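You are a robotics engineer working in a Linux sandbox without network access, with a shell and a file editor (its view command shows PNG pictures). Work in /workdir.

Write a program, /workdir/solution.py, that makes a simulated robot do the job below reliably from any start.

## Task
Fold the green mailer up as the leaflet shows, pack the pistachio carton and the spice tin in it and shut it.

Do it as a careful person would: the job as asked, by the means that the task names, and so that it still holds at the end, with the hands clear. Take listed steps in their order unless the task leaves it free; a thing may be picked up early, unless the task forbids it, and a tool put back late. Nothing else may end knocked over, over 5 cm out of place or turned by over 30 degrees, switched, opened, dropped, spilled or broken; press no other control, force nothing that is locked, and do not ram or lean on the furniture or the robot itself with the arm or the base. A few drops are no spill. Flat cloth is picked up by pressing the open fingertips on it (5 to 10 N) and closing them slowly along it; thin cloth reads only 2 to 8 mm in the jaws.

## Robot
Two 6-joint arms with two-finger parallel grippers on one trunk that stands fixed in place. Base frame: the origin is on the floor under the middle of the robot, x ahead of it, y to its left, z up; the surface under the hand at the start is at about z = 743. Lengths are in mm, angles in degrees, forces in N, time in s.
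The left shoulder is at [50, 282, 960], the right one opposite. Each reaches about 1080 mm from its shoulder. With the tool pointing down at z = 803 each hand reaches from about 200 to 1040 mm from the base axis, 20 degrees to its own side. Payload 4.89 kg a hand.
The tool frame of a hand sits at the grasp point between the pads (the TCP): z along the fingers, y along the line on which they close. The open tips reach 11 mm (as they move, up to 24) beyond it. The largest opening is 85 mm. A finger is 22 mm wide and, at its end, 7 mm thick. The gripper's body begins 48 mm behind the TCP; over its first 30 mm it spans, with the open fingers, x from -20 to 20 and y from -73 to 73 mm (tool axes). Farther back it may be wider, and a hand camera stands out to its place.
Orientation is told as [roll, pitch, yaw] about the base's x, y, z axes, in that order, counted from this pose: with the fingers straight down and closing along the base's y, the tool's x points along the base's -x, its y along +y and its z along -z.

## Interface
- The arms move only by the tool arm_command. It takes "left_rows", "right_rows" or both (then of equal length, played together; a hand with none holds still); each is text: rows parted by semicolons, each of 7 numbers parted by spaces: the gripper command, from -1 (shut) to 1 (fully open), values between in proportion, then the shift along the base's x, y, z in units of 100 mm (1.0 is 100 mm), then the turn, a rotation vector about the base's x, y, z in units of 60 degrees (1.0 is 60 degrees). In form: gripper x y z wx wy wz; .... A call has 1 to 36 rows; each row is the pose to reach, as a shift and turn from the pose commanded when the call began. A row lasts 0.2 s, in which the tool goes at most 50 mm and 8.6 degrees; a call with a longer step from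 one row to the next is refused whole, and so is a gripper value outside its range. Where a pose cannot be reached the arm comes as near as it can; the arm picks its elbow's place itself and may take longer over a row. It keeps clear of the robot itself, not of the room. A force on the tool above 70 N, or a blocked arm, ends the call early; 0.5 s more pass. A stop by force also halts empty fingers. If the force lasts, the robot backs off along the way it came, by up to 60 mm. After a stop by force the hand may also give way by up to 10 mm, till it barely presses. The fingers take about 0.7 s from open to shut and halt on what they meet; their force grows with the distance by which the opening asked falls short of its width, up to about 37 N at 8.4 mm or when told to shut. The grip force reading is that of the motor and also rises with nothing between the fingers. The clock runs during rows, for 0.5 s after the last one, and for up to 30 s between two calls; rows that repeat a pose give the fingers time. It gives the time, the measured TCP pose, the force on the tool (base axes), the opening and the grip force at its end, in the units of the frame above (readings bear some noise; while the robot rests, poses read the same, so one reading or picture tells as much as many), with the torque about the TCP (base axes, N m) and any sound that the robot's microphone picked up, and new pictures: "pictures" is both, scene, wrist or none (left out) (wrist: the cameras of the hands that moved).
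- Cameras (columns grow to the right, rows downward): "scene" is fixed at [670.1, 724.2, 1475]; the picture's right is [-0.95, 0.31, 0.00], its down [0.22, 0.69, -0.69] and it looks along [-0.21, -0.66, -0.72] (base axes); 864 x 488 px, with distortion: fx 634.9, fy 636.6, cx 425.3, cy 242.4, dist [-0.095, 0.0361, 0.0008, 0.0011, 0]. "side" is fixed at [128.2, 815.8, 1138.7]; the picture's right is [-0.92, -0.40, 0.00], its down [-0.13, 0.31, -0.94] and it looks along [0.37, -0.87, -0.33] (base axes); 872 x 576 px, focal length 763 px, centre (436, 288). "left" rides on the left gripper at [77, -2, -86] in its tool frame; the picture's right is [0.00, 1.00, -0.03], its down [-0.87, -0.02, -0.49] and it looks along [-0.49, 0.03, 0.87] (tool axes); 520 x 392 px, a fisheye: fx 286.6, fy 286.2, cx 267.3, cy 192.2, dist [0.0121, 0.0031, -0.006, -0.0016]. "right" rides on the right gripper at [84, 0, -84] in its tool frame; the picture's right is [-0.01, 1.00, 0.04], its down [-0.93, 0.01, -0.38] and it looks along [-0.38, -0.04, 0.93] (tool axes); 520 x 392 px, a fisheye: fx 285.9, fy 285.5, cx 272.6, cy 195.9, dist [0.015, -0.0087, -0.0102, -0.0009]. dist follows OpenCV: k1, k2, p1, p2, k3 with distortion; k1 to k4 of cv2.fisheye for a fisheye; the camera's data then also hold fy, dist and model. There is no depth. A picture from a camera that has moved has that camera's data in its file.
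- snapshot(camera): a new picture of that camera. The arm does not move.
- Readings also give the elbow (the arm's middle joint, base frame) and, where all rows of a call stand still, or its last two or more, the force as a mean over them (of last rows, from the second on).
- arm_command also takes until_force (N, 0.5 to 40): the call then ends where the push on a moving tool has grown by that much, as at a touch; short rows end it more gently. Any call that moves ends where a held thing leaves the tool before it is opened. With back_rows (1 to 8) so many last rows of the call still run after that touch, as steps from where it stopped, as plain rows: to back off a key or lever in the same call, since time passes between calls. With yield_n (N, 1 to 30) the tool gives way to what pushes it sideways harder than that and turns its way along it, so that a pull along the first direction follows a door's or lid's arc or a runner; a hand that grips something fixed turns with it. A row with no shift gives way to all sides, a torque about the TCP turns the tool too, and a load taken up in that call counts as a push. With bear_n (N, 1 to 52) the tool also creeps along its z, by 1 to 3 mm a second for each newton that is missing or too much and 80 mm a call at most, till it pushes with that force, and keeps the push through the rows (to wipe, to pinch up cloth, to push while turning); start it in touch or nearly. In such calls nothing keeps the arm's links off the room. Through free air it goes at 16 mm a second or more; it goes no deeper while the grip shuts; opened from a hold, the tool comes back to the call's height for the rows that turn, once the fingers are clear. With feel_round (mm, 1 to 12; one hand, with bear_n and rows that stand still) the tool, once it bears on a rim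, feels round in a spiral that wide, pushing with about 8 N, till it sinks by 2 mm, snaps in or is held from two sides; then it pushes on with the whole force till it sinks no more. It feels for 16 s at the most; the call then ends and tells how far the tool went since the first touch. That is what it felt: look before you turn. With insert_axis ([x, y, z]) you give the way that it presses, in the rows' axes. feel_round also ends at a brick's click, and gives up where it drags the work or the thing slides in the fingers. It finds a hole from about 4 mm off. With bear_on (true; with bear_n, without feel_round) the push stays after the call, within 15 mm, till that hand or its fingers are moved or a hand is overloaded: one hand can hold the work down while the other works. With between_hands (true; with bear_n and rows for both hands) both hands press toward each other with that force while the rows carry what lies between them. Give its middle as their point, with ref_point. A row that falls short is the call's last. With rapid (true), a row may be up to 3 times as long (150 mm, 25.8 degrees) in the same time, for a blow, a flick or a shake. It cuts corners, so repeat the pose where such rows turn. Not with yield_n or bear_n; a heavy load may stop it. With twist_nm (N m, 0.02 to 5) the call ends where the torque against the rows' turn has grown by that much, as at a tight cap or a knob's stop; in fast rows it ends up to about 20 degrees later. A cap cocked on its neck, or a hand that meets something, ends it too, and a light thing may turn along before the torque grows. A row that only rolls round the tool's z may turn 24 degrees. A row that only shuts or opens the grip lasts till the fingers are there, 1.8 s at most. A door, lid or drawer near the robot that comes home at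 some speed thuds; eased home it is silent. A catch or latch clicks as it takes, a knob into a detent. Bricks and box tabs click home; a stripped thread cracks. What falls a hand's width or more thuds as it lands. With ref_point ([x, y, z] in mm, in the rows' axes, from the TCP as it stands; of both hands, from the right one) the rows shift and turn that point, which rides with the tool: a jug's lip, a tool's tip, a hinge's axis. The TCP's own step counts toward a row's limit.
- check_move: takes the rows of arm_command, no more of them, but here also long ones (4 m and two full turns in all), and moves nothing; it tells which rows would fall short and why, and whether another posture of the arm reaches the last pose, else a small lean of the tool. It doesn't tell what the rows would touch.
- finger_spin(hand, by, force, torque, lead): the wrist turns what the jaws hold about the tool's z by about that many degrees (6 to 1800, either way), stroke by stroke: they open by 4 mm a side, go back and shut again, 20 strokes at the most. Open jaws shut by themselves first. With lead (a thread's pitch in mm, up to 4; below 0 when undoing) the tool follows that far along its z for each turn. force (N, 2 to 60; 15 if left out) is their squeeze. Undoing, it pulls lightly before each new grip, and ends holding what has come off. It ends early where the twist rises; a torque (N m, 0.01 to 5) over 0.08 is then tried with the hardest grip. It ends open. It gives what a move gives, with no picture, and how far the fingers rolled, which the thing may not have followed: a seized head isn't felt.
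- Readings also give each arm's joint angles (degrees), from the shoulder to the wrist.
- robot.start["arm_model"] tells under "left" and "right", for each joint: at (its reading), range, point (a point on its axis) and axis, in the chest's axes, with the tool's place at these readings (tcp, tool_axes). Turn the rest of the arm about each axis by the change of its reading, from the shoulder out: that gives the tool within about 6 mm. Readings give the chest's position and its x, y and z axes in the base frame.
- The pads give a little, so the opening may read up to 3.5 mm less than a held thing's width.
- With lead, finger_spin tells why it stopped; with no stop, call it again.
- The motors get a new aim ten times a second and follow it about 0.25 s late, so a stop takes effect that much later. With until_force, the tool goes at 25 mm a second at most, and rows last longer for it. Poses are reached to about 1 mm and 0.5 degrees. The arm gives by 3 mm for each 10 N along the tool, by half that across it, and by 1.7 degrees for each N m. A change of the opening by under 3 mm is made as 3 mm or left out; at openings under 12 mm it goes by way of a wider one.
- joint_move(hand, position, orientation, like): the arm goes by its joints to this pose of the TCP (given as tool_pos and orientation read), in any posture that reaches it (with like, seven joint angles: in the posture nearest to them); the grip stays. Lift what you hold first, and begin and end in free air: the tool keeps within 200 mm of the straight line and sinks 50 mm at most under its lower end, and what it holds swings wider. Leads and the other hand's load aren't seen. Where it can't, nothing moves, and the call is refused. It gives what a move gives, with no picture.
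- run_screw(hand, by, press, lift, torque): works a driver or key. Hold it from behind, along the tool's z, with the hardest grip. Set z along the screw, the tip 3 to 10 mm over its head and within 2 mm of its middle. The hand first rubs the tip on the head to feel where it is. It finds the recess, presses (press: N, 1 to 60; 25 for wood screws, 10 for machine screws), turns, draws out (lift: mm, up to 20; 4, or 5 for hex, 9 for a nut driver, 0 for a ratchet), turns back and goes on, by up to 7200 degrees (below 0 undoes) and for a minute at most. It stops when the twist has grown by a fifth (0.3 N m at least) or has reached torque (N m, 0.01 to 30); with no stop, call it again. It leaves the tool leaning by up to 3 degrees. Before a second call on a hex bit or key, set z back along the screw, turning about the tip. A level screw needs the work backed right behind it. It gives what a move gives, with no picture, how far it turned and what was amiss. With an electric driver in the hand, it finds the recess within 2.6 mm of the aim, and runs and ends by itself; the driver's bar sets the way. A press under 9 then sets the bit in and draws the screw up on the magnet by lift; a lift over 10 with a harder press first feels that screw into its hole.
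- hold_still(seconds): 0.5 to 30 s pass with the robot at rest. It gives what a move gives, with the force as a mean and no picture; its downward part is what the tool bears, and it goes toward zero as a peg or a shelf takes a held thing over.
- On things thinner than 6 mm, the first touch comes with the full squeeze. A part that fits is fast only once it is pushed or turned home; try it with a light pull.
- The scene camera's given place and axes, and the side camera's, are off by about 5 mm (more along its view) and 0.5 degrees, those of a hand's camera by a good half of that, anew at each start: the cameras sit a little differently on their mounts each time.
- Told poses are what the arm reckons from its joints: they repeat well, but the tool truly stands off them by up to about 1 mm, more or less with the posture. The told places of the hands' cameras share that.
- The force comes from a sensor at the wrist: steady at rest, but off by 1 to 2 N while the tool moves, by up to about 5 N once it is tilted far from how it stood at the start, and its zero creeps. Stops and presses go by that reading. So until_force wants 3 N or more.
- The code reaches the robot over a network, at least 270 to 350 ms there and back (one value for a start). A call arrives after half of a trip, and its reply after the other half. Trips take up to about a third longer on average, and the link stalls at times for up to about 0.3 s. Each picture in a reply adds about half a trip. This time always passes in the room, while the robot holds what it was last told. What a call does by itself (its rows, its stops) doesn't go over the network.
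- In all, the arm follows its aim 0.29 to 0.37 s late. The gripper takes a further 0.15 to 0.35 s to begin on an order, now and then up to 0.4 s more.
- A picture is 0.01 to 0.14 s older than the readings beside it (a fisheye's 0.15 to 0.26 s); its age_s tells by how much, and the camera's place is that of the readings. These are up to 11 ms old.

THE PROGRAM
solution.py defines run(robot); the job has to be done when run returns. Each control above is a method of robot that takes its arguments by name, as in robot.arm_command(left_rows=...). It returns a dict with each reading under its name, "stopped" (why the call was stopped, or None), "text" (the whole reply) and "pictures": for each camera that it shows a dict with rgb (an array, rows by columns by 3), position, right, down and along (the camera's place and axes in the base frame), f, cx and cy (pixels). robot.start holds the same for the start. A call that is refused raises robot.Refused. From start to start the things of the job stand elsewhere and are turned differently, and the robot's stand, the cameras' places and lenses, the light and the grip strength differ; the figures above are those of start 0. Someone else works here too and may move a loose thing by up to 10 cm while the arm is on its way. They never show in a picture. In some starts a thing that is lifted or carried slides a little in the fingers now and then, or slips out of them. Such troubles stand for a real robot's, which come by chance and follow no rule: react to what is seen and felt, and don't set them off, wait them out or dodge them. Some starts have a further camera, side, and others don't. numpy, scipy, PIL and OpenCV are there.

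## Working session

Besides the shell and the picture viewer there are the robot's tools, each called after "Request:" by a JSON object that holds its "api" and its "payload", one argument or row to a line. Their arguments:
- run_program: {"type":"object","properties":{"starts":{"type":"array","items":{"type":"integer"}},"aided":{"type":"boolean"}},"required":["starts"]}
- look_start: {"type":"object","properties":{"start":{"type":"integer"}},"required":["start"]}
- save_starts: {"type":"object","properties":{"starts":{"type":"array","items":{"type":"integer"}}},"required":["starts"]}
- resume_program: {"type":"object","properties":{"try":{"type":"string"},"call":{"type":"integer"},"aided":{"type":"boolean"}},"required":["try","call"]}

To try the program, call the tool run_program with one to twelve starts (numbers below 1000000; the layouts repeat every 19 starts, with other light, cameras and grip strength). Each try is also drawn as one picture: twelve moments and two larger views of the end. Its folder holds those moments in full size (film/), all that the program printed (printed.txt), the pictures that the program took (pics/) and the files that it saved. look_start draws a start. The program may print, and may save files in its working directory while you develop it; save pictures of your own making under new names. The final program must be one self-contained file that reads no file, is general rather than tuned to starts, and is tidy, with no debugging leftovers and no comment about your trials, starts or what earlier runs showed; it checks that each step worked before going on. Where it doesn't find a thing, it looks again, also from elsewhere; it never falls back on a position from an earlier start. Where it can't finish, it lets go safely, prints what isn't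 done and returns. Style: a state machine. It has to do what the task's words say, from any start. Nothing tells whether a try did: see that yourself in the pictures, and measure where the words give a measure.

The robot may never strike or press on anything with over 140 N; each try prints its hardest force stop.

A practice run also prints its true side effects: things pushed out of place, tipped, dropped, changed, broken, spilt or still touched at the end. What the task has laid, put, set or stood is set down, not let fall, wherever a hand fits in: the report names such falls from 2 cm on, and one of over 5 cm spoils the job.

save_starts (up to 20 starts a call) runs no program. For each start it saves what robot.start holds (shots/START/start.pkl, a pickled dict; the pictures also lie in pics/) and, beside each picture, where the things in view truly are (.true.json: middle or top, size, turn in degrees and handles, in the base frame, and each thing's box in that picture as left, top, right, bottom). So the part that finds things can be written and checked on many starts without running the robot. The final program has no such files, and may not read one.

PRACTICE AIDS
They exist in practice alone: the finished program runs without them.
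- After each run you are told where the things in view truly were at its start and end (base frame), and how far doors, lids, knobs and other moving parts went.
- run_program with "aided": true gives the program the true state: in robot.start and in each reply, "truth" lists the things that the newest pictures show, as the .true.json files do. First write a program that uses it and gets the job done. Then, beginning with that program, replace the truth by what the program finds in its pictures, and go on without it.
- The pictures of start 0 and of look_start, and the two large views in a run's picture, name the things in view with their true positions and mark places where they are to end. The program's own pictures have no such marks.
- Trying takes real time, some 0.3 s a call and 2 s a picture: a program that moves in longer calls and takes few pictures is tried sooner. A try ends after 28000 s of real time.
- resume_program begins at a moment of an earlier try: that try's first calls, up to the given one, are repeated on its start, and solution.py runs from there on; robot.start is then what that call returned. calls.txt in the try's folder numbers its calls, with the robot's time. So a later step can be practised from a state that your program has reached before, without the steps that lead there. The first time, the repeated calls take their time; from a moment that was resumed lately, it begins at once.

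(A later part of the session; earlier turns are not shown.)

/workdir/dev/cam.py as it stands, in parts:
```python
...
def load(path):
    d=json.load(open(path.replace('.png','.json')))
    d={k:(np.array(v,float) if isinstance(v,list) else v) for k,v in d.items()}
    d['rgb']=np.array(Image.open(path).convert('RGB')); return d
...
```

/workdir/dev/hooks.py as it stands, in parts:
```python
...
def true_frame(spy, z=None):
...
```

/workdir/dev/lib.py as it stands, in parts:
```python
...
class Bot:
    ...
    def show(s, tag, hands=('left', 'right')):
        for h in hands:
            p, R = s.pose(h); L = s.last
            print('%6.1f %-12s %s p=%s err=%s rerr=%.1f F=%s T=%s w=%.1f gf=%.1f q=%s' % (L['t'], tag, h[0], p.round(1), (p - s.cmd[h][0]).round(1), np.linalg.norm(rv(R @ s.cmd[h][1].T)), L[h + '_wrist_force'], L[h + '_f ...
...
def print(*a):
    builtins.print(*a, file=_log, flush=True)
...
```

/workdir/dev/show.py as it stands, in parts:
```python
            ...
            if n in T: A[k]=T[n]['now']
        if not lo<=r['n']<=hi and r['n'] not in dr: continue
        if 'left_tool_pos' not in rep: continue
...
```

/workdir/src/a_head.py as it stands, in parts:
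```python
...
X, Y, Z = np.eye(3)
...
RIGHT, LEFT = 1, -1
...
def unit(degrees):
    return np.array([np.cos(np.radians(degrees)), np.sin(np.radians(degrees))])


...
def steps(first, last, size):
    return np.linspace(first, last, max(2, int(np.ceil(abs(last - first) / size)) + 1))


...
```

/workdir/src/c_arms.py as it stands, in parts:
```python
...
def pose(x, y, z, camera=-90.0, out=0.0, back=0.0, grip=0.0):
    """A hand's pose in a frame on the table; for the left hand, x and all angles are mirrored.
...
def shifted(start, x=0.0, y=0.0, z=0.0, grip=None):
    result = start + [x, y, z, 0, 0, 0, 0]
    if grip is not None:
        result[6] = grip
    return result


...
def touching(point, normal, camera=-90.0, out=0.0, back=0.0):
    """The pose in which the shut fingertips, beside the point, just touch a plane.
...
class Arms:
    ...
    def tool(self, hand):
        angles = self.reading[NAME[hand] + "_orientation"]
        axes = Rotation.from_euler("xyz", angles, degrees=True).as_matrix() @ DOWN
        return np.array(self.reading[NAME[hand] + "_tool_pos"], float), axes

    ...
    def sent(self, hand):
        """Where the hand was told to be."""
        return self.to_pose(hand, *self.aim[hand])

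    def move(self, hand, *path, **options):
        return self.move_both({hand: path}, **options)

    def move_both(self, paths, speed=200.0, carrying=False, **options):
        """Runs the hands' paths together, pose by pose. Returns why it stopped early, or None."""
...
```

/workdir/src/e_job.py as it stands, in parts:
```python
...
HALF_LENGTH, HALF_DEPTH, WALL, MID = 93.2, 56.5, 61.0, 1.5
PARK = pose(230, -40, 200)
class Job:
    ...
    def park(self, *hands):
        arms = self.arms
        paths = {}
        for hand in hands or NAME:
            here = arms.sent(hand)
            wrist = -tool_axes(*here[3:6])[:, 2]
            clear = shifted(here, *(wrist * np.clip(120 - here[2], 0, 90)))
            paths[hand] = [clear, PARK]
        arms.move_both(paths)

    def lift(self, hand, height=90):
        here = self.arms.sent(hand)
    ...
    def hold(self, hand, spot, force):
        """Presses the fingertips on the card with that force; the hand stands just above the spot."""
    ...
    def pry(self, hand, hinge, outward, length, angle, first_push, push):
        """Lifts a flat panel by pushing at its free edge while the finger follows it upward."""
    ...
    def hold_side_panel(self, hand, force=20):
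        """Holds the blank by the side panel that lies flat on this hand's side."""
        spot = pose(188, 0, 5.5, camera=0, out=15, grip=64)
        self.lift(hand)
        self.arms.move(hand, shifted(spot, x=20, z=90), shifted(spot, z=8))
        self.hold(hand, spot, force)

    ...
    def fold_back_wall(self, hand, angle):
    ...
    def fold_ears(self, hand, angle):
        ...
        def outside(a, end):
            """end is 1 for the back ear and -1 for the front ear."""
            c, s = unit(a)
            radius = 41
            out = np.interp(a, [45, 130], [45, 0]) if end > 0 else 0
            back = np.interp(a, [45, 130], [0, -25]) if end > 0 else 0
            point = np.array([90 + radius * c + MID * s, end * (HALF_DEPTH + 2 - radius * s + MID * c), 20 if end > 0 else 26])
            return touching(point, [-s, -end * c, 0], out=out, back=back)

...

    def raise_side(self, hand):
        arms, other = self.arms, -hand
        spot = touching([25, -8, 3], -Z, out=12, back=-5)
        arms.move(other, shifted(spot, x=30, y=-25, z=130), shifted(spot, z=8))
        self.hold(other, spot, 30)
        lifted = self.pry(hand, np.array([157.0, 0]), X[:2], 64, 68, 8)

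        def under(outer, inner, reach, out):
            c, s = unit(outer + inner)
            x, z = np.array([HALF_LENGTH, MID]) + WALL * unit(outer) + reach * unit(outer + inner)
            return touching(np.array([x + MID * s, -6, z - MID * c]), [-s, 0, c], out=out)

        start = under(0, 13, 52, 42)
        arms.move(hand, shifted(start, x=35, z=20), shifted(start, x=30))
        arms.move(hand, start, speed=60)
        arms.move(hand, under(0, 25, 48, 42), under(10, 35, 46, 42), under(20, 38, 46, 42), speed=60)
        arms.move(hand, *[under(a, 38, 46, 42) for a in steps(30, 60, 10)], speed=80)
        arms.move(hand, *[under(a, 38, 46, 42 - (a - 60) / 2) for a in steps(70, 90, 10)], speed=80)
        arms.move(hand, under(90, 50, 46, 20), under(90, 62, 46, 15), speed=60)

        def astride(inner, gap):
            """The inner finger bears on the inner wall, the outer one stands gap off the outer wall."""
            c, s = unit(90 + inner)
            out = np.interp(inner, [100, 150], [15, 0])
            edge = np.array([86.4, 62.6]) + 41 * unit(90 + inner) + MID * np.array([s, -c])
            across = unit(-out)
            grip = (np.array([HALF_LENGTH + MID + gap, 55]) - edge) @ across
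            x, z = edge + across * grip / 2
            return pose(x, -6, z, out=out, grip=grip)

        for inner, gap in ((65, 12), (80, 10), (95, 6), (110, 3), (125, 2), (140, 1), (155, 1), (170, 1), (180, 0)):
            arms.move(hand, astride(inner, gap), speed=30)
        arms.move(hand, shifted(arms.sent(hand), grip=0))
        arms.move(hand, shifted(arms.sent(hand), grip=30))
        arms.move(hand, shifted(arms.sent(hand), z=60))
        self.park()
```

Request:
{"api": "resume_program", "payload": {
  "try": "014_start1",
  "call": 49,
  "aided": true
}}

```text
start 1: the program ran to its end; ended at 201 s after 49 calls; force stops 0; side effects: none; picture: runs/015_start1/film.png
truly, at the start (base frame, mm): green mailer middle [484.0, 28.0, 751.0], turned -85.0 degrees; pistachio carton middle [472.0, 373.0, 759.0], turned 35.0 degrees; green mailer inside top [488.0, 28.0, 753.0], turned -85.0 degrees; spice tin middle [543.0, -266.0, 758.0], turned -43.0 degrees; green mailer right inner wall middle [499.0, -163.0, 751.0], turned to 0.0 degrees (shut 90.0, open 0.0); green mailer right wall top middle [496.0, -130.0, 751.0], turned to 0.0 degrees (shut 90.0, open 0.0); green mailer right outer wall middle [494.0, -96.0, 751.0], turned to -0.0 degrees (shut 90.0, open 0.0); green mailer right back ear middle [578.0, -80.0, 751.0], turned to 0.0 degrees (shut 90.0, open 0.0); green mailer left lid wing middle [648.0, 145.0, 751.0], turned to 0.0 degrees (shut 90.0, open 0.0); mailer leaflet middle [883.0, 101.0, 882.0], turned -78.0 degrees; green mailer right front ear middle [408.0, -94.0, 751.0], turned to -0.0 degrees (shut 90.0, open 0.0); green mailer left back ear middle [560.0, 149.0, 751.0], turned to 0.0 degrees (shut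 90.0, open 0.0); green mailer right lid wing middle [665.0, -63.0, 751.0], turned to 0.0 degrees (shut 90.0, open 0.0); green mailer left inner wall middle [469.0, 218.0, 751.0], turned to 0.0 degrees (shut 90.0, open 0.0); green mailer back wall middle [571.0, 35.0, 751.0], turned to -0.0 degrees (shut 90.0, open 0.0); green mailer left wall top middle [471.0, 185.0, 751.0], turned to 0.0 degrees (shut 90.0, open 0.0)
truly, at the end (base frame, mm): green mailer middle [495.0, 33.0, 751.0], turned -86.0 degrees; pistachio carton middle [472.0, 373.0, 759.0], turned 35.0 degrees; green mailer inside top [499.0, 34.0, 753.0], turned -86.0 degrees; spice tin middle [543.0, -266.0, 758.0], turned -43.0 degrees; green mailer left front ear middle [437.0, 125.0, 789.0], turned to 75.4 degrees (shut 90.0, open 0.0); green mailer right front ear middle [452.0, -65.0, 789.0], turned to 78.7 degrees (shut 90.0, open 0.0); green mailer left inner wall middle [480.0, 224.0, 751.0], turned to 0.1 degrees (shut 90.0, open 0.0); green mailer right inner wall middle [509.0, -157.0, 751.0], turned to 0.1 degrees (shut 90.0, open 0.0); green mailer left wall top middle [483.0, 191.0, 751.0], turned to -0.2 degrees (shut 90.0, open 0.0); green mailer right wall top middle [507.0, -124.0, 751.0], turned to -0.0 degrees (shut 90.0, open 0.0); green mailer left lid wing middle [611.0, 147.0, 846.0], turned to 0.1 degrees (shut 90.0, open 0.0); green mailer left back ear middle [543.0, 134.0, 789.0], turned to 74.0 degrees (shut 90.0, open 0.0); green mailer left outer wall middle [485.0, 157.0, 751.0], turned to 0.0 degrees (shut 90.0, open 0.0); green mailer right lid wing middle [627.0, -61.0, 846.0], turned to 0.2 degrees (shut 90.0, open 0.0); green mailer right outer wall middle [504.0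, -90.0, 751.0], turned to 0.0 degrees (shut 90.0, open 0.0); green mailer right back ear middle [557.0, -57.0, 789.0], turned to 78.6 degrees (shut 90.0, open 0.0)
truly, parts that move: green mailer right inner wall turns from 90 (shut) to 0 (open) degrees: 0 at the start, -0.4 to 3.2 on the way, 0.1 at the end; green mailer right wall top turns from 90 (shut) to 0 (open) degrees: 0 at the start, -0.3 to 4.5 on the way, -0 at the end; green mailer right outer wall turns from 90 (shut) to 0 (open) degrees: -0 at the start, -1.4 to 3.3 on the way, 0 at the end; green mailer right back ear turns from 90 (shut) to 0 (open) degrees: 0 at the start, -5 to 151.4 on the way, 78.6 at the end; green mailer left lid wing turns from 90 (shut) to 0 (open) degrees: 0 at the start, 0 to 0.1 on the way, 0.1 at the end; green mailer right front ear turns from 90 (shut) to 0 (open) degrees: -0 at the start, -4.8 to 171.5 on the way, 78.7 at the end; green mailer left back ear turns from 90 (shut) to 0 (open) degrees: 0 at the start, -1.3 to 142.9 on the way, 74 at the end; green mailer right lid wing turns from 90 (shut) to 0 (open) degrees: 0 at the start, 0 to 0.2 on the way, 0.2 at the end
```

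```bash
cd /workdir && python3 dev/show.py; ls $(./last) $(./last)/pics
```

```text
2 fold_back_wall L(-117,99,147 g0 F1,-1,0 ) F=75 B=17 M(0,0,0,0)
3  L(-103,256,13 g0 F1,-1,2 ) 
4  L(-53,256,13 g0 F0,-1,0 coupl+/WL:-2) 
5  L(-53,245,72 g0 F1,-1,-1 pad+/T:-4 plate+/T:-4) B=26 Lid=2 M(0,0,0,1)
6  L(-54,212,133 g0 F1,0,-1 pad+/T:-5 pad-/T:-5) B=38 Lid=6 oR=2 tR=2 iR=2 M(1,0,0,5)
7  L(-54,142,188 g0 F1,0,-1 pad-/T:-5 pad+/T:-4) B=59 Lid=10 M(1,0,0,7)
8  L(-54,70,208 g0 F2,1,-1 plate+/T:-3 pad+/T:-0) B=82
9  L(-54,-2,202 g0 F1,1,0 ) 
10  L(-54,-71,170 g0 F-1,1,1 ) eBR=-2 tR=4 iR=3 M(2,0,0,9)
11  L(-55,-116,126 g0 F-4,2,2 ) Lid=22 eBR=-5 T=2 M(1,-2,1,10)
12  L(-53,158,180 g0 F1,-1,0 ) B=70 Lid=7 eBR=-1 oR=-0 tR=-0 iR=0 M(-1,-2,1,0)
13  L(-229,0,230 g0 F1,0,0 ) 
15 fold_ears L(-123,85,20 g0 F1,0,0 pad-/eBL:0)  M(0,0,0,0)
16  L(-127,38,21 g0 F0,2,0 pad-/eBL:-1 plate-/eBL:0) B=76 eBL=46
17  L(-101,18,20 g0 F-2,1,0 plate-/eBL:-2 pad-/eBL:1) eBL=88
18  L(-73,19,20 g0 F-2,1,0 plate-/eBL:-1 pad-/eBL:-0) B=73 eBL=125
19  L(-61,27,20 g0 F-2,1,0 pad-/eBL:-0) B=68 eBL=143
20  L(-123,32,20 g0 F1,0,0 ) eBL=74
21  L(-163,32,50 g0 F0,0,0 ) 
22  L(-123,-86,25 g0 F-1,0,0 ) 
23  L(-130,-41,26 g0 F-1,-2,0 plate-/eFL:-2 pad-/eFL:-1) F=91 eFL=38 M(0,1,-1,0)
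24  L(-104,-18,26 g0 F-2,-1,0 plate-/eFL:-0) eFL=91
25  L(-76,-17,26 g0 F-2,0,0 plate-/eFL:-0) F=79 eFL=127
26  L(-61,-25,26 g0 F-1,0,0 pad-/eFL:1 plate-/eFL:1) F=72 eFL=145
27  L(-126,-34,25 g0 F0,0,0 ) eFL=76
28  L(-166,-34,55 g0 F0,0,0 ) 
29 park L(-230,-39,199 g0 F0,0,0 ) R(230,-42,190 g0 F0,0,0 )  M(1,1,-1,0)
31 hold_side_panel L(-187,0,13 g64 F0,0,0 )  M(0,0,0,0)
32 hold<hold_side_panel L(-187,1,5 g67 F-4,-3,24 pad+/iL:-0 pad-/iL:-0) 
33 fold_ears R(124,84,10 g0 F0,1,0 pad+/eBR:-1 plate+/eBR:1) eBR=0
34  R(127,37,10 g0 F1,2,0 pad+/eBR:-1 plate+/eBR:-0) B=71 eBR=45
35  R(101,16,10 g0 F1,1,0 plate+/eBR:-1) eBR=88
36  R(74,17,10 g0 F1,-1,0 plate+/eBR:-2 pad+/eBR:-1) B=68 eBR=124
37  R(54,34,10 g0 F1,-2,0 pad+/eBR:-2 pad-/eBR:-1) B=50 eBR=151 M(0,0,0,1)
38  R(123,30,10 g0 F0,0,0 ) eBR=79 M(0,1,0,0)
39  R(163,30,40 g0 F0,1,0 ) 
40  R(124,-87,17 g0 F2,-3,5 foll+/eFR:-1 knuck+/eFR:-1) 
41  R(130,-42,17 g0 F0,-3,3 foll+/eFR:-0 knuck+/eFR:0) F=93 eFR=39 M(0,3,1,0)
42  R(107,-20,19 g0 F13,-6,12 plate+/eFR:1 foll+/eFR:1) eFR=86 M(-1,5,1,0)
43  R(76,-19,16 g0 F2,0,1 knuck+/eFR:-3 foll+/eFR:-1) F=78 eFR=134 M(-1,6,1,0)
44  R(54,-36,16 g0 F1,0,0 pad+/eFR:0 pad-/eFR:1) F=69 eFR=172
45  R(126,-33,19 g0 F1,3,8 coupl+/eFR:-2 foll+/eFR:-1) F=61 eFR=80
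46  R(167,-36,46 g0 F0,-1,0 ) 
47 park L(-208,0,77 g64 F0,0,0 ) R(166,-36,106 g0 F0,0,0 )  stopped in row 3 (left hand): the held thing left the tool; the commanded pose is now the measured one
48  L(-229,-40,200 g0 F0,-1,0 ) R(230,-40,200 g0 F0,0,0 ) 

/workdir/runs/015_start1:
calls.txt
film
film.png
log.txt
pics
printed.txt
rec.pkl
solution.py

/workdir/runs/015_start1/pics:
065_side.json
065_side.png
083_side.json
083_side.png
103_side.json
103_side.png
126_side.json
126_side.png
```

```bash
cd /workdir && python3 - <<'E'
import pickle
rec=pickle.load(open('runs/015_start1/rec.pkl','rb'))
T=rec[-1]['truth']; print(list(T)); print(T['left back ear'],T['left lid wing'],T['left front ear'],T['green mailer'])
E
```

```text
['green mailer', 'pistachio carton', 'inside', 'spice tin', 'left front ear', 'right front ear', 'left inner wall', 'right inner wall', 'left wall top', 'right wall top', 'left lid wing', 'left back ear', 'left outer wall', 'right lid wing', 'right outer wall', 'right back ear']
{'name': 'green mailer left back ear', 'centre': [543.0, 134.0, 789.0], 'handles': [[526.0, 138.0, 798.0]], 'moves': 'turns', 'axis': [0.62, 0.05, 0.78], 'pivot': [564.0, 129.0, 776.0], 'now': 74.0, 'shut_open': [90.0, 0.0]} {'name': 'green mailer left lid wing', 'centre': [611.0, 147.0, 846.0], 'handles': [[615.0, 169.0, 856.0]], 'moves': 'turns', 'axis': [0.53, 0.04, 0.85], 'pivot': [611.0, 125.0, 844.0], 'now': 0.1, 'shut_open': [90.0, 0.0]} {'name': 'green mailer left front ear', 'centre': [437.0, 125.0, 789.0], 'handles': [[455.0, 132.0, 795.0]], 'moves': 'turns', 'axis': [0.5, 0.04, -0.86], 'pivot': [416.0, 118.0, 778.0], 'now': 75.4, 'shut_open': [90.0, 0.0]} {'name': 'green mailer', 'centre': [495.0, 33.0, 751.0], 'size': [186.0, 113.0, 3.0], 'yaw': -86.0, 'tilt': 0,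 'foot_top_z': [750.0, 753.0]}
```

View /workdir/runs/015_start1/pics/126_side.png

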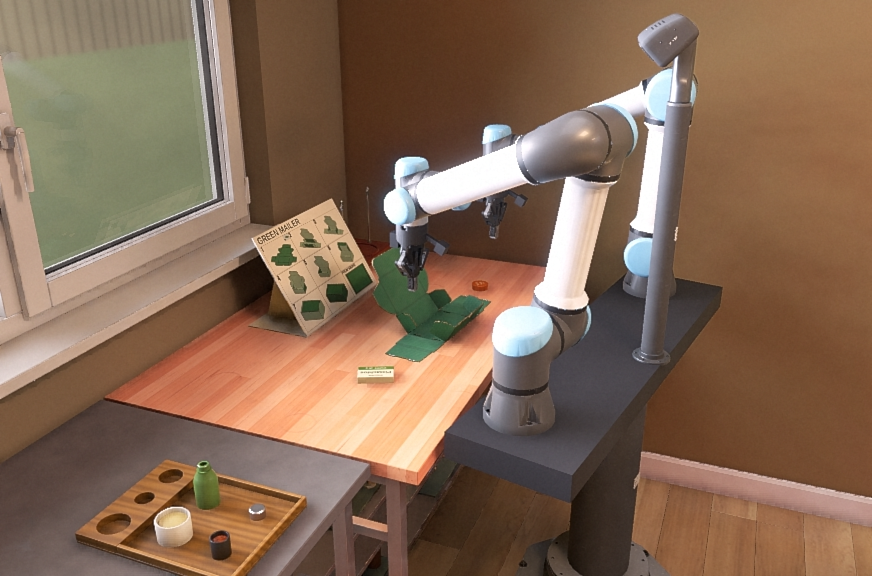

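```bash
cd /workdir && tail -3 runs/015_start1/calls.txt | cut -c1-150; python3 - <<'E'
s=open('dev/show.py').read()
s=s.replace("        if not lo<=r['n']<=hi and","""        if 'green mailer' in T and T['green mailer']['tilt']<4:
            Ry=geo.rot(geo.Z,T['green mailer']['yaw'])
            for k,full,src,sg in (('F','front wall','front ear',-1),('B','back wall','back ear',1),('Lid','lid','lid wing',1)):
                v=[Ry.T@np.array(T[sd+src]['axis'])*q*sg for sd,q in (('left ',1),('right ',-1)) if sd+src in T]
                if v and full not in T: v=np.mean(v,0); A[k]=(np.degrees(np.arctan2(v[2],v[1]*sg))+90)%360-90-(A.get('B',0) if k=='Lid' else 0)
        if not lo<=r['n']<=hi and""")
open('dev/show.py','w').write(s)
s=open('src/e_job.py').read()
s=s.replace("""            paths[hand] = [clear, PARK]
        arms.move_both(paths)
""","""            paths[hand] = [clear, PARK]
        arms.move_both(paths)
        arms.settle(*paths)
""")
old=s[s.index("    def raise_side("):s.index("        def astride(")]
new='''    def raise_side(self, hand):
        arms, other = self.arms, -hand
        spot = touching([25, -4, 3], -Z, out=12, back=-5)
        arms.move(other, shifted(spot, x=30, y=-25, z=130), shifted(spot, z=8))
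        self.hold(other, spot, 30)
        lifted = self.pry(hand, np.array([157.0, -4]), X[:2], 64, 72, 6, 10)

        def beside(outer, inner):
            a = outer + inner
            lean = np.interp(a, [110, 150], [20, 15])
            c, s = unit(a)
            steep = unit(max(a, 90 - lean))
            x, z = [HALF_LENGTH, MID] + 64 * unit(outer) + 63.5 * unit(a) + MID * np.array([s, -c]) - 18 * steep
            return touching(np.array([x, -4, z]), [-steep[1], 0, steep[0]], out=lean)

        start = beside(0, 22)
        arms.move(hand, shifted(start, x=15, z=25), shifted(start, x=10))
        arms.move(hand, start, speed=40)
        arms.move(hand, *[beside(0, a) for a in steps(28, 50, 8)], speed=60)
        for a0, a1 in ((5, 20), (25, 45), (50, 70), (75, 90)):
            arms.move(hand, *[beside(a, 50) for a in steps(a0, a1, 8)], speed=70)
        arms.move(hand, beside(90, 62), speed=60)

'''
open('src/e_job.py','w').write(s.replace(old,new))
s=open('src/c_arms.py').read()
s=s.replace('''    def move(self, hand''','''    def settle(self, *hands):
        """Takes the measured poses of hands in free air as their commanded ones."""
        self.reading = self.robot.hold_still(seconds=0.5)
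        for hand in hands:
            self.aim[hand] = (*self.tool(hand), self.aim[hand][2])

    def move(self, hand''')
open('src/c_arms.py','w').write(s)
E
cat > dev/main.py <<'E'
def main(job, spy):
    def see():
        spy.snapshot(camera='side'); job.arms.frame = true_frame(spy, 749.5)
    see(); a=job.arms
    job.hold_side_panel(RIGHT, 28)
    for y in (-68,-60):
        a.move(LEFT, pose(28,-125,120,0,0,-10), pose(28,-125,35,0,0,-10)); a.move(LEFT, pose(28,y,42,0,0,-10),speed=50); a.move(LEFT, pose(28,-125,35,0,0,-10),speed=50)
    job.park(); see()
    job.raise_side(LEFT); see()
E
./mk
```

```text
96 196.8 s arm_command
97 200.6 s arm_command
98 200.9 s snapshot
```

Request:
{"api": "resume_program", "payload": {
  "try": "015_start1",
  "call": 97,
  "aided": true
}}

```text
start 1: the program ran to its end; ended at 299 s after 52 calls; force stops 0; side effects: none; picture: runs/016_start1/film.png
truly, at the start (base frame, mm): green mailer middle [484.0, 28.0, 751.0], turned -85.0 degrees; pistachio carton middle [472.0, 373.0, 759.0], turned 35.0 degrees; green mailer inside top [488.0, 28.0, 753.0], turned -85.0 degrees; spice tin middle [543.0, -266.0, 758.0], turned -43.0 degrees; green mailer right inner wall middle [499.0, -163.0, 751.0], turned to 0.0 degrees (shut 90.0, open 0.0); green mailer right wall top middle [496.0, -130.0, 751.0], turned to 0.0 degrees (shut 90.0, open 0.0); green mailer right outer wall middle [494.0, -96.0, 751.0], turned to -0.0 degrees (shut 90.0, open 0.0); green mailer right back ear middle [578.0, -80.0, 751.0], turned to 0.0 degrees (shut 90.0, open 0.0); green mailer left lid wing middle [648.0, 145.0, 751.0], turned to 0.0 degrees (shut 90.0, open 0.0); mailer leaflet middle [883.0, 101.0, 882.0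], turned -78.0 degrees; green mailer right front ear middle [408.0, -94.0, 751.0], turned to -0.0 degrees (shut 90.0, open 0.0); green mailer left back ear middle [560.0, 149.0, 751.0], turned to 0.0 degrees (shut 90.0, open 0.0); green mailer right lid wing middle [665.0, -63.0, 751.0], turned to 0.0 degrees (shut 90.0, open 0.0); green mailer left inner wall middle [469.0, 218.0, 751.0], turned to 0.0 degrees (shut 90.0, open 0.0); green mailer back wall middle [571.0, 35.0, 751.0], turned to -0.0 degrees (shut 90.0, open 0.0); green mailer left wall top middle [471.0, 185.0, 751.0], turned to 0.0 degrees (shut 90.0, open 0.0)
truly, at the end (base frame, mm): green mailer middle [501.0, 40.0, 751.0], turned -87.0 degrees; pistachio carton middle [472.0, 373.0, 759.0], turned 35.0 degrees; green mailer inside top [505.0, 40.0, 753.0], turned -87.0 degrees; spice tin middle [543.0, -266.0, 758.0], turned -43.0 degrees; green mailer left inner wall middle [495.0, 157.0, 829.0], turned to 65.4 degrees (shut 90.0, open 0.0); green mailer left wall top middle [494.0, 173.0, 802.0], turned to 9.8 degrees (shut 90.0, open 0.0); green mailer left lid wing middle [603.0, 150.0, 856.0], turned to 0.1 degrees (shut 90.0, open 0.0); green mailer left front ear middle [454.0, 134.0, 786.0], turned to 75.6 degrees (shut 90.0, open 0.0); green mailer left outer wall middle [495.0, 152.0, 775.0], turned to 51.3 degrees (shut 90.0, open 0.0); green mailer right lid wing middle [614.0, -59.0, 856.0], turned to 0.2 degrees (shut 90.0, open 0.0); green mailer right inner wall middle [511.0, -151.0, 751.0], turned to 0.1 degrees (shut 90.0, open 0.0); green mailer left back ear middle [546.0, 139.0, 788.0], turned to 74.2 degrees (shut 90.0, open 0.0); green mailer right front ear middle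 [464.0, -57.0, 787.0], turned to 78.7 degrees (shut 90.0, open 0.0); green mailer right wall top middle [509.0, -118.0, 751.0], turned to -0.1 degrees (shut 90.0, open 0.0); green mailer right back ear middle [555.0, -52.0, 789.0], turned to 78.5 degrees (shut 90.0, open 0.0); green mailer right outer wall middle [508.0, -84.0, 751.0], turned to 0.1 degrees (shut 90.0, open 0.0)
truly, parts that move: green mailer right inner wall turns from 90 (shut) to 0 (open) degrees: 0 at the start, 0 to 3.2 on the way, 0.1 at the end; green mailer right wall top turns from 90 (shut) to 0 (open) degrees: 0 at the start, -0.2 to 4.5 on the way, -0.1 at the end; green mailer right outer wall turns from 90 (shut) to 0 (open) degrees: -0 at the start, -0 to 2.3 on the way, 0.1 at the end; green mailer right back ear turns from 90 (shut) to 0 (open) degrees: 0 at the start, -5 to 151.4 on the way, 78.5 at the end; green mailer left lid wing turns from 90 (shut) to 0 (open) degrees: 0 at the start, 0 to 0.1 on the way, 0.1 at the end; green mailer right front ear turns from 90 (shut) to 0 (open) degrees: -0 at the start, -0.9 to 171.5 on the way, 78.7 at the end; green mailer left back ear turns from 90 (shut) to 0 (open) degrees: 0 at the start, -1.3 to 142.9 on the way, 74.2 at the end; green mailer right lid wing turns from 90 (shut) to 0 (open) degrees: 0 at the start, 0 to 0.2 on the way, 0.2 at the end
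```

```bash
cd /workdir && python3 dev/show.py
```

```text
2 hold_side_panel R(188,0,13 g64 F0,0,0 ) eFL=75 eFR=79 eBL=74 eBR=79 F=60 B=51 Lid=7 M(0,0,0,0)
3 hold<hold_side_panel R(188,0,5 g66 F2,-3,22 pad-/iR:-0 pad+/iR:-0) 
4  R(188,1,5 g66 F1,-4,27 pad-/iR:-1 pad+/iR:-0) 
5  L(-28,-125,35 g0 F-1,1,1 ) 
6  L(-28,-69,42 g0 F-1,-1,0 plate+/F:-0) F=91
7  L(-29,-125,35 g0 F0,1,0 ) F=76
8  L(-29,-126,34 g0 F0,1,1 ) 
9  L(-29,-61,41 g0 F-2,-3,0 plate+/F:-1) F=92 M(-1,5,-1,0)
10  L(-29,-125,35 g0 F-1,1,0 ) F=76
11 park L(-29,-139,112 g0 F0,0,0 ) R(207,0,74 g64 F0,0,0 )  M(0,5,-1,0) stopped in row 3 (right hand): the held thing left the tool; the commanded pose is now the measured one
12  L(-230,-40,200 g0 F0,0,0 ) R(230,-40,200 g0 F-1,0,0 ) 
13 settle<park 
15 raise_side R(25,-5,13 g0 F0,0,0 )  M(0,0,0,0)
16 hold<raise_side R(25,-4,3 g0 F5,-3,18 pad-/floor:-2 pad+/floor:-0 pad-/table:1)  M(-1,1,0,0)
17  R(25,-4,3 g0 F6,-5,26 pad-/floor:-2 pad+/floor:-1 pad-/table:1) 
18 pry<raise_side L(-236,-5,9 g0 F0,0,1 ) 
19  L(-234,-4,0 g0 F0,-1,5 pad+/table:0) 
20  L(-226,-5,0 g0 F-3,0,0 pad-/iL:-3 pad-/table:0) 
21  L(-226,-5,0 g0 F-4,-1,0 pad-/iL:-3 pad-/table:0) 
22  L(-225,-5,5 g0 F-7,-1,0 pad-/iL:-3) tL=2 iL=2
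23  L(-225,-5,9 g0 F-9,-1,1 pad-/iL:-3) tL=4 iL=4
24  L(-224,-5,13 g0 F-7,-1,1 pad-/iL:-3) tL=6 iL=6
25  L(-223,-4,17 g0 F-8,-1,1 pad-/iL:-3) tL=8 iL=8
26  L(-222,-5,21 g0 F-7,-1,1 pad-/iL:-3) tL=10 iL=10
27  L(-184,-4,59 g0 F-3,1,3 pad-/iL:-2) tL=18 iL=55
28  L(-232,-5,38 g0 F0,1,0 ) tL=5 iL=25
29 raise_side L(-232,-5,4 g0 F0,0,0 pad+/table:1) 
30  L(-222,-4,4 g0 F0,0,0 pad+/table:1) 
31  L(-205,-5,28 g0 F-1,1,0 plate-/iL:-1) oL=3 tL=10 iL=38
32  L(-182,-5,62 g0 F-1,0,0 plate-/iL:-0) oL=18 tL=13 iL=43
33  L(-144,-5,94 g0 F-1,1,-1 plate-/iL:-1 pad-/iL:1) oL=42
34  L(-97,-5,105 g0 F-1,1,1 pad-/iL:-1 plate-/iL:0) eFL=81 oL=66 F=73
35  L(-61,-5,99 g0 F-1,1,1 pad-/iL:-0) eFL=88 eBL=86 oL=86 iL=45
36  L(-55,-5,91 g0 F0,1,2 pad-/iL:0 pad+/iL:1) tL=16 iL=53
37  L(-80,-7,74 g62 F1,-1,2 pad-/iL:0) eBL=89 oL=88 iL=60
38  L(-76,-7,66 g62 F-1,2,3 pad-/iL:-0) eFL=91 eBL=91 oL=90 iL=71
39  L(-71,-7,59 g56 F0,-2,10 pad-/iL:-0) HANDS(15, 'driv+', 'coupl-') eFL=92 tL=9 iL=85
40  L(-70,-7,56 g50 F-2,-5,24 pad+/oL:0 pad-/iL:-1) HANDS(11, 'coupl+', 'coupl-') tL=6 iL=93 B=53
41  L(-71,-7,54 g47 F1,-9,37 pad+/oL:-0 pad-/iL:-1) HANDS(6, 'coupl+', 'coupl-') iL=99
42  L(-72,-6,52 g46 F4,-10,44 pad+/oL:0 pad+/tL:1 pad-/iL:-1) HANDS(2, 'coupl+', 'foll-') eFL=89 eBL=89 tL=8 iL=103 B=56
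43  L(-74,-6,48 g45 F13,-7,47 pad+/oL:1 pad+/tL:1 pad-/iL:-1) HANDS(1, 'coupl+', 'coupl-') tL=11 iL=106
44  L(-76,-6,43 g42 F23,-7,40 pad+/oL:-1 pad+/tL:-0 pad-/iL:-1) HANDS(3, 'coupl+', 'coupl-') tL=17 iL=108 B=58 M(-2,1,0,0)
45  L(-79,-6,40 g40 F25,-4,35 pad+/oL:-0 pad+/tL:1 pad-/iL:-1) HANDS(5, 'coupl+', 'coupl-') tL=20 iL=110 M(-3,1,0,0)
46  L(-79,-6,38 g38 F24,-4,32 pad+/oL:0 pad+/tL:1 pad-/iL:-1) HANDS(4, 'coupl+', 'coupl-') iL=111 B=60
47  L(-80,-6,37 g36 F19,-4,33 pad+/oL:-0 pad+/tL:0 pad-/iL:-1) HANDS(6, 'coupl+', 'coupl-') tL=24 M(-4,1,0,0)
48  L(-90,-7,82 g30 F0,0,0 pad-/iL:-0) eFL=82 eBL=79 oL=72 tL=12 iL=81 M(-7,1,0,0) stopped in row 2 (left hand): the held thing left the tool; the commanded pose is now the measured one
49  L(-90,-6,81 g30 F0,0,0 pad-/iL:-0) 
50 park<raise_side L(-230,-40,200 g0 F0,0,0 ) R(228,-40,211 g0 F-1,0,0 ) eFL=76 eBL=74 oL=51 tL=10 iL=65
51 settle<park 
```

```bash
cd /workdir && python3 - <<'E'
s=open('src/e_job.py').read()
s=s.replace("20 if end > 0 else 26])","np.interp(a, [45, 90, 145], [20 if end > 0 else 30, 38, 25])])")
s=s.replace('''        spot = touching([25, -4, 3], -Z, out=12, back=-5)''','''        spot = touching([25, -4, 3], -Z, camera=0, out=18, back=-5)''')
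s=s.replace('''        arms.move(hand, beside(90, 62), speed=60)
''','''        arms.move(hand, *[beside(a, 25) for a in steps(85, 40, 12)], speed=90)

        def on_rim(outer, top, inner, reach):
            c, s = unit(outer + top + inner)
            x, z = [HALF_LENGTH, MID] + WALL * unit(outer) + 6.8 * unit(outer + top) + reach * np.array([c, s])
            return touching(np.array([x + MID * s, -4, z - MID * c]), [-s, 0, c], out=20)

        start = on_rim(40, 10, 30, 8)
        arms.move(hand, shifted(start, x=15, z=40), shifted(start, x=8), speed=90)
        arms.move(hand, *[on_rim(a, 10, 30, 8) for a in steps(40, 88, 10)], speed=60)
        for top, reach in ((20, 8), (35, 10), (50, 14), (65, 20), (80, 28), (95, 34), (110, 38)):
            arms.move(hand, on_rim(90, top, 35, reach), speed=30)
        arms.move(hand, on_rim(90, 60, 30, 40), on_rim(90, 40, 30, 44), speed=50)
''')
s=s.replace("((65, 12), (80, 10), (95, 6),","((80, 10), (95, 6),")
s=s.replace('''        arms.move(hand, shifted(arms.sent(hand), grip=0))
        arms.move(hand, shifted(arms.sent(hand), grip=30))
        arms.move(hand, shifted(arms.sent(hand), z=60))
        self.park()''','''        arms.move(hand, shifted(arms.sent(hand), grip=0))
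        arms.move(hand, shifted(arms.sent(hand), grip=30))
        self.park()''')
open('src/e_job.py','w').write(s)
E
cat > dev/main.py <<'E'
def main(job, spy):
    def see():
        spy.snapshot(camera='side'); job.arms.frame = true_frame(spy, 749.5)
    see()
    job.fold_back_wall(LEFT, 143); see()
    job.fold_ears(LEFT, 148); job.park(); see()
    job.hold_side_panel(LEFT, 28)
    job.fold_ears(RIGHT, 148); job.park(); see()
    job.raise_side(LEFT); see()
E
./mk
```

```text
(no output)
```

Request:
{"api": "resume_program", "payload": {
  "try": "014_start1",
  "call": 49,
  "aided": true
}}

```text
start 1: the program ran to its end; ended at 280 s after 95 calls; force stops 2, the hardest at 130 N; side effects: none; picture: runs/017_start1/film.png
truly, at the start (base frame, mm): green mailer middle [484.0, 28.0, 751.0], turned -85.0 degrees; pistachio carton middle [472.0, 373.0, 759.0], turned 35.0 degrees; green mailer inside top [488.0, 28.0, 753.0], turned -85.0 degrees; spice tin middle [543.0, -266.0, 758.0], turned -43.0 degrees; green mailer right inner wall middle [499.0, -163.0, 751.0], turned to 0.0 degrees (shut 90.0, open 0.0); green mailer right wall top middle [496.0, -130.0, 751.0], turned to 0.0 degrees (shut 90.0, open 0.0); green mailer right outer wall middle [494.0, -96.0, 751.0], turned to -0.0 degrees (shut 90.0, open 0.0); green mailer right back ear middle [578.0, -80.0, 751.0], turned to 0.0 degrees (shut 90.0, open 0.0); green mailer left lid wing middle [648.0, 145.0, 751.0], turned to 0.0 degrees (shut 90.0, open 0.0); mailer leaflet middle [883.0, 101.0, 882.0], turned -78.0 degrees; green mailer right front ear middle [408.0, -94.0, 751.0], turned to -0.0 degrees (shut 90.0, open 0.0); green mailer left back ear middle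 [560.0, 149.0, 751.0], turned to 0.0 degrees (shut 90.0, open 0.0); green mailer right lid wing middle [665.0, -63.0, 751.0], turned to 0.0 degrees (shut 90.0, open 0.0); green mailer left inner wall middle [469.0, 218.0, 751.0], turned to 0.0 degrees (shut 90.0, open 0.0); green mailer back wall middle [571.0, 35.0, 751.0], turned to -0.0 degrees (shut 90.0, open 0.0); green mailer left wall top middle [471.0, 185.0, 751.0], turned to 0.0 degrees (shut 90.0, open 0.0)
truly, at the end (base frame, mm): green mailer middle [451.0, 123.0, 751.0], turned -96.0 degrees; pistachio carton middle [466.0, 392.0, 759.0], turned 17.0 degrees; green mailer inside top [455.0, 123.0, 753.0], turned -96.0 degrees; spice tin middle [543.0, -266.0, 758.0], turned -43.0 degrees; green mailer right front ear middle [373.0, 16.0, 779.0], turned to -0.8 degrees (shut 90.0, open 0.0); green mailer left inner wall middle [471.0, 313.0, 751.0], turned to -0.0 degrees (shut 90.0, open 0.0); green mailer right inner wall middle [431.0, -67.0, 751.0], turned to 0.1 degrees (shut 90.0, open 0.0); green mailer left front ear middle [417.0, 227.0, 786.0], turned to 66.8 degrees (shut 90.0, open 0.0); green mailer left wall top middle [468.0, 280.0, 751.0], turned to -0.0 degrees (shut 90.0, open 0.0); green mailer right wall top middle [434.0, -34.0, 751.0], turned to -0.1 degrees (shut 90.0, open 0.0); green mailer left lid wing middle [590.0, 213.0, 843.0], turned to 0.0 degrees (shut 90.0, open 0.0); green mailer left back ear middle [517.0, 214.0, 789.0], turned to 72.6 degrees (shut 90.0, open 0.0); green mailer right outer wall middle [438.0, 0.0, 751.0], turned to 0.0 degrees (shut 90.0, open 0.0); green mailer left outer wall middle [464.0, 246.0, 751.0], turned to 0.0 degrees (shut 90.0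, open 0.0); green mailer right lid wing middle [568.0, 6.0, 843.0], turned to 0.2 degrees (shut 90.0, open 0.0); green mailer right back ear middle [514.0, 1.0, 773.0], turned to -1.4 degrees (shut 90.0, open 0.0)
truly, parts that move: green mailer right inner wall turns from 90 (shut) to 0 (open) degrees: 0 at the start, 0 to 3.1 on the way, 0.1 at the end; green mailer right wall top turns from 90 (shut) to 0 (open) degrees: 0 at the start, -0.2 to 4.6 on the way, -0.1 at the end; green mailer right outer wall turns from 90 (shut) to 0 (open) degrees: -0 at the start, -0 to 2.3 on the way, 0 at the end; green mailer right back ear turns from 90 (shut) to 0 (open) degrees: 0 at the start, -8.6 to 13.5 on the way, -1.4 at the end; green mailer left lid wing turns from 90 (shut) to 0 (open) degrees: 0 at the start, 0 to 0 on the way, 0 at the end; green mailer right front ear turns from 90 (shut) to 0 (open) degrees: -0 at the start, -0.9 to -0 on the way, -0.8 at the end; green mailer left back ear turns from 90 (shut) to 0 (open) degrees: 0 at the start, -1.2 to 140.4 on the way, 72.6 at the end; green mailer right lid wing turns from 90 (shut) to 0 (open) degrees: 0 at the start, 0 to 0.2 on the way, 0.2 at the end
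```

```bash
cd /workdir && python3 dev/show.py -1 10:200 | awk '$1<54 || $1>63'
```

```text
10 fold_back_wall L(-54,-71,170 g0 F0,1,0 ) F=75 B=82 Lid=9 eBR=-2 oR=2 tR=4 iR=3 M(2,0,0,9)
11  L(-55,-106,137 g0 F-1,2,2 ) Lid=16 eBR=-4 M(2,-1,0,10)
12  L(-53,146,186 g0 F2,0,1 ) B=70 Lid=4 eBR=-1 oR=0 tR=-0 iR=0 M(0,-1,0,0)
13  L(-53,158,180 g0 F1,-1,1 ) 
14  L(-230,0,230 g0 F1,1,0 ) 
16 fold_ears L(-123,85,20 g0 F1,0,1 pad-/eBL:-1 pad+/eBL:1)  M(0,0,0,0)
17  L(-127,39,20 g0 F0,2,0 pad-/eBL:-1 plate-/eBL:-0) B=76 eBL=45
18  L(-100,17,38 g0 F-1,1,0 plate-/eBL:-3 pad-/eBL:0) B=73 eBL=87 M(0,0,0,1)
19  L(-73,19,29 g0 F-2,1,0 plate-/eBL:-1 pad-/eBL:-1) B=72 eBL=124 M(0,0,0,0)
20  L(-62,26,25 g0 F-1,2,-1 pad-/eBL:-0) eBL=140
21  L(-124,30,26 g0 F-3,-3,5 pad-/eBL:-2 plate-/eBL:-1) B=61 eBL=54 M(0,5,-1,0)
22  L(-163,32,54 g0 F1,0,0 ) eBL=56
23  L(-123,-85,30 g0 F-1,0,0 ) 
24  L(-130,-41,30 g0 F0,-2,0 pad-/eFL:-1 plate-/eFL:-1) F=91 eFL=30
25  L(-104,-18,38 g0 F-2,-1,0 plate-/eFL:-2) F=89 eFL=88 oL=-2 oR=2 M(0,6,-1,2)
26  L(-75,-17,29 g0 F-2,0,1 plate-/eFL:-1 pad-/eFL:-1) F=76 eFL=132 oL=0 oR=-0 M(0,6,-1,0)
27  L(-62,-25,25 g0 F-1,1,1 pad-/eFL:-1 plate-/eFL:1) F=72 eFL=151
28  L(-127,-34,32 g0 F0,1,0 ) F=69 eFL=78
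29  L(-166,-34,62 g0 F-1,0,-1 ) 
30 park L(-229,-40,199 g0 F0,0,0 ) R(230,-42,190 g0 F-1,0,0 )  M(1,6,-1,0)
31 settle<park 
33 hold_side_panel L(-188,0,14 g65 F0,0,0 )  M(0,0,0,0)
34 hold<hold_side_panel L(-188,1,5 g67 F-4,-2,24 pad+/iL:-0 pad-/iL:0) 
35 fold_ears R(131,89,25 g0 F21,8,10 pad+/eBR:-2 plate+/eBR:-2) eBR=-5 M(-12,-2,0,0)
36  R(131,40,23 g0 F13,4,6 pad+/eBR:-2 plate+/eBR:-2) B=59 eBR=-9 M(-23,-31,-8,0)
37  R(109,21,36 g0 F2,1,0 plate+/eBR:-1 pad+/eBR:-1) B=63 eBR=8 M(-45,-35,-9,0) stopped in row 5 (left hand): the held thing left the tool; the commanded pose is now the measured one
38  R(103,18,39 g0 F7,0,3 pad+/eBR:-1 plate+/eBR:-1) B=65 eBR=14 M(-51,-33,-8,0)
39  R(77,19,31 g0 F8,0,4 pad+/eBR:-2 plate+/eBR:0) B=54 Lid=2 eFL=80 eBR=-7 eBL=62 M(-85,-41,-11,0)
40  R(64,26,26 g0 F9,0,1 pad+/eBR:-3 plate+/eBR:-1) B=46 eFL=93 eBR=-5 eBL=78 M(-96,-41,-10,0)
41  R(123,32,25 g0 F0,1,0 ) eBR=-1
42  R(163,32,53 g0 F0,1,0 ) B=47
43  R(124,-85,30 g0 F0,-1,1 ) 
44  R(130,-41,30 g0 F0,-1,0 ) 
45  R(104,-18,38 g0 F0,-1,0 ) 
46  R(75,-17,29 g0 F0,0,0 ) 
47  R(63,-25,25 g0 F0,0,1 ) 
48  R(127,-34,32 g0 F-1,0,0 ) 
49  R(167,-34,62 g0 F0,0,0 ) B=49
50 park L(-231,-40,203 g0 F0,0,0 ) R(231,-40,200 g0 F-1,0,0 ) eFL=78 eBL=73 M(-95,-41,-10,0)
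51 settle<park 
53 raise_side R(25,-4,15 g0 F0,0,0 )  M(0,0,0,0)
64  L(-216,-4,17 g0 F-1,0,0 )  stops so far: 1, the hardest at 130 N
65 raise_side L(-235,-5,19 g0 F0,-1,1 )  M(-1,2,0,0) stops so far: 2, the hardest at 130 N stopped in row 4 (left hand): the force on the tool passed its limit at 70 N (the readings are from after the stop); the commanded pose is now the mea
66  L(-222,1,17 g0 F9,5,40 )  M(1,2,1,0) stops so far: 2, the hardest at 130 N
67  L(-204,-3,28 g0 F0,1,0 )  stops so far: 2, the hardest at 130 N
68  L(-182,-4,61 g0 F0,0,0 )  stops so far: 2, the hardest at 130 N
69  L(-144,-3,93 g0 F0,0,0 )  stops so far: 2, the hardest at 130 N
70  L(-97,-3,104 g0 F0,0,1 )  stops so far: 2, the hardest at 130 N
71  L(-61,-3,97 g0 F0,0,1 )  stops so far: 2, the hardest at 130 N
72  L(-176,-4,78 g0 F0,0,0 )  stops so far: 2, the hardest at 130 N
73  L(-166,-3,51 g0 F0,0,1 )  stops so far: 2, the hardest at 130 N
74  L(-93,-3,78 g0 F0,0,0 )  stops so far: 2, the hardest at 130 N
75  L(-86,-3,75 g0 F0,0,0 )  stops so far: 2, the hardest at 130 N
76  L(-80,-3,73 g0 F0,-1,0 )  stops so far: 2, the hardest at 130 N
77  L(-74,-3,71 g0 F0,-1,0 )  stops so far: 2, the hardest at 130 N
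78  L(-67,-3,66 g0 F0,0,0 )  stops so far: 2, the hardest at 130 N
79  L(-59,-3,57 g0 F-1,1,0 )  stops so far: 2, the hardest at 130 N
80  L(-54,-3,46 g0 F0,-1,0 )  stops so far: 2, the hardest at 130 N
81  L(-55,-3,36 g0 F0,0,0 )  stops so far: 2, the hardest at 130 N
82  L(-48,-3,84 g0 F0,0,-1 )  stops so far: 2, the hardest at 130 N
83  L(-75,-5,63 g61 F0,0,0 )  stops so far: 2, the hardest at 130 N
84  L(-72,-5,54 g55 F0,0,0 pad+/eFL:1)  stops so far: 2, the hardest at 130 N
85  L(-71,-5,45 g49 F0,1,1 pad+/eFL:-1) F=70 M(2,1,1,0) stops so far: 2, the hardest at 130 N
86  L(-73,-5,38 g43 F0,0,0 pad+/eFL:0) eFL=76 M(2,0,2,0) stops so far: 2, the hardest at 130 N
87  L(-76,-5,31 g36 F0,1,0 pad+/eFL:1) HANDS(18, 'conn', 'coupl-') eFL=73 stops so far: 2, the hardest at 130 N
88  L(-81,-5,26 g28 F0,0,0 pad+/eFL:1) HANDS(15, 'conn', 'coupl-')  stops so far: 2, the hardest at 130 N
89  L(-86,-5,23 g18 F0,0,0 pad+/eFL:1) eFL=71 stops so far: 2, the hardest at 130 N
90  L(-90,-5,22 g9 F0,0,0 )  stops so far: 2, the hardest at 130 N
91  L(-90,-5,21 g0 F0,0,0 )  stops so far: 2, the hardest at 130 N
92  L(-90,-5,22 g30 F0,0,0 pad+/eFL:-1) eFL=67 stops so far: 2, the hardest at 130 N
93 park<raise_side L(-229,-39,200 g0 F1,0,-1 ) R(230,-40,200 g0 F-1,0,0 )  stops so far: 2, the hardest at 130 N
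94 settle<park  stops so far: 2, the hardest at 130 N
```

```bash
cd /workdir && cat > dev/main.py <<'E'
def main(job, spy):
    def see():
        spy.snapshot(camera='side'); job.arms.frame = true_frame(spy, 749.5)
    see(); arms=job.arms
    def outside(a, end=1):
            c, s = unit(a)
            radius = 41
            out = np.interp(a, [45, 130], [45, 0]) if end > 0 else 0
            back = np.interp(a, [45, 130], [0, -25]) if end > 0 else 0
            point = np.array([90 + radius * c + MID * s, end * (HALF_DEPTH + 2 - radius * s + MID * c), np.interp(a, [45, 90, 145], [20 if end > 0 else 30, 38, 25])])
            return touching(point, [-s, -end * c, 0], out=out, back=back)
    for a in steps(148,55,15): arms.move(LEFT, outside(a), speed=80, pictures='wrist')
E
./mk
```

```text
(no output)
```

Request:
{"api": "resume_program", "payload": {
  "try": "017_start1",
  "call": 69,
  "aided": true
}}

```text
start 1: the program ran to its end; ended at 148 s after 9 calls; force stops 0; side effects: mailer right inner is still touched; picture: runs/018_start1/film.png
truly, at the start (base frame, mm): green mailer middle [484.0, 28.0, 751.0], turned -85.0 degrees; pistachio carton middle [472.0, 373.0, 759.0], turned 35.0 degrees; green mailer inside top [488.0, 28.0, 753.0], turned -85.0 degrees; spice tin middle [543.0, -266.0, 758.0], turned -43.0 degrees; green mailer right inner wall middle [499.0, -163.0, 751.0], turned to 0.0 degrees (shut 90.0, open 0.0); green mailer right wall top middle [496.0, -130.0, 751.0], turned to 0.0 degrees (shut 90.0, open 0.0); green mailer right outer wall middle [494.0, -96.0, 751.0], turned to -0.0 degrees (shut 90.0, open 0.0); green mailer right back ear middle [578.0, -80.0, 751.0], turned to 0.0 degrees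 (shut 90.0, open 0.0); green mailer left lid wing middle [648.0, 145.0, 751.0], turned to 0.0 degrees (shut 90.0, open 0.0); mailer leaflet middle [883.0, 101.0, 882.0], turned -78.0 degrees; green mailer right front ear middle [408.0, -94.0, 751.0], turned to -0.0 degrees (shut 90.0, open 0.0); green mailer left back ear middle [560.0, 149.0, 751.0], turned to 0.0 degrees (shut 90.0, open 0.0); green mailer right lid wing middle [665.0, -63.0, 751.0], turned to 0.0 degrees (shut 90.0, open 0.0); green mailer left inner wall middle [469.0, 218.0, 751.0], turned to 0.0 degrees (shut 90.0, open 0.0); green mailer back wall middle [571.0, 35.0, 751.0], turned to -0.0 degrees (shut 90.0, open 0.0); green mailer left wall top middle [471.0, 185.0, 751.0], turned to 0.0 degrees (shut 90.0, open 0.0)
truly, at the end (base frame, mm): green mailer middle [492.0, 33.0, 751.0], turned -87.0 degrees; pistachio carton middle [472.0, 373.0, 759.0], turned 35.0 degrees; green mailer inside top [496.0, 33.0, 753.0], turned -87.0 degrees; spice tin middle [543.0, -266.0, 758.0], turned -43.0 degrees; green mailer right inner wall middle [500.0, -158.0, 751.0], turned to 0.2 degrees (shut 90.0, open 0.0); green mailer right wall top middle [499.0, -125.0, 751.0], turned to -0.1 degrees (shut 90.0, open 0.0); green mailer left back ear middle [539.0, 134.0, 788.0], turned to 68.4 degrees (shut 90.0, open 0.0); green mailer left outer wall middle [487.0, 157.0, 751.0], turned to 0.5 degrees (shut 90.0, open 0.0); green mailer left wall top middle [485.0, 190.0, 752.0], turned to -0.0 degrees (shut 90.0, open 0.0); green mailer left inner wall middle [484.0, 224.0, 752.0], turned to 0.0 degrees (shut 90.0, open 0.0); green mailer right outer wall middle [497.0, -91.0, 751.0], turned to -0.0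 degrees (shut 90.0, open 0.0); green mailer left front ear middle [423.0, 145.0, 779.0], turned to -0.9 degrees (shut 90.0, open 0.0); green mailer right front ear middle [433.0, -85.0, 779.0], turned to -0.9 degrees (shut 90.0, open 0.0); green mailer right back ear middle [569.0, -79.0, 776.0], turned to -1.2 degrees (shut 90.0, open 0.0); green mailer left lid wing middle [601.0, 142.0, 853.0], turned to 0.0 degrees (shut 90.0, open 0.0); green mailer back wall middle [564.0, 36.0, 777.0], turned to 59.0 degrees (shut 90.0, open 0.0)
truly, parts that move: green mailer right inner wall turns from 90 (shut) to 0 (open) degrees: 0 at the start, 0 to 3.1 on the way, 0.2 at the end; green mailer right wall top turns from 90 (shut) to 0 (open) degrees: 0 at the start, -0.2 to 4.6 on the way, -0.1 at the end; green mailer right outer wall turns from 90 (shut) to 0 (open) degrees: -0 at the start, -0 to 2.3 on the way, -0 at the end; green mailer right back ear turns from 90 (shut) to 0 (open) degrees: 0 at the start, -4.2 to 0.3 on the way, -1.2 at the end; green mailer left lid wing turns from 90 (shut) to 0 (open) degrees: 0 at the start, 0 to 0 on the way, 0 at the end; green mailer right front ear turns from 90 (shut) to 0 (open) degrees: -0 at the start, -0.9 to -0 on the way, -0.9 at the end; green mailer left back ear turns from 90 (shut) to 0 (open) degrees: 0 at the start, -1.2 to 140.4 on the way, 68.4 at the end; green mailer right lid wing turns from 90 (shut) to 0 (open) degrees: 0 at the start, 0 to 0.2 on the way, 0.2 at the end
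```

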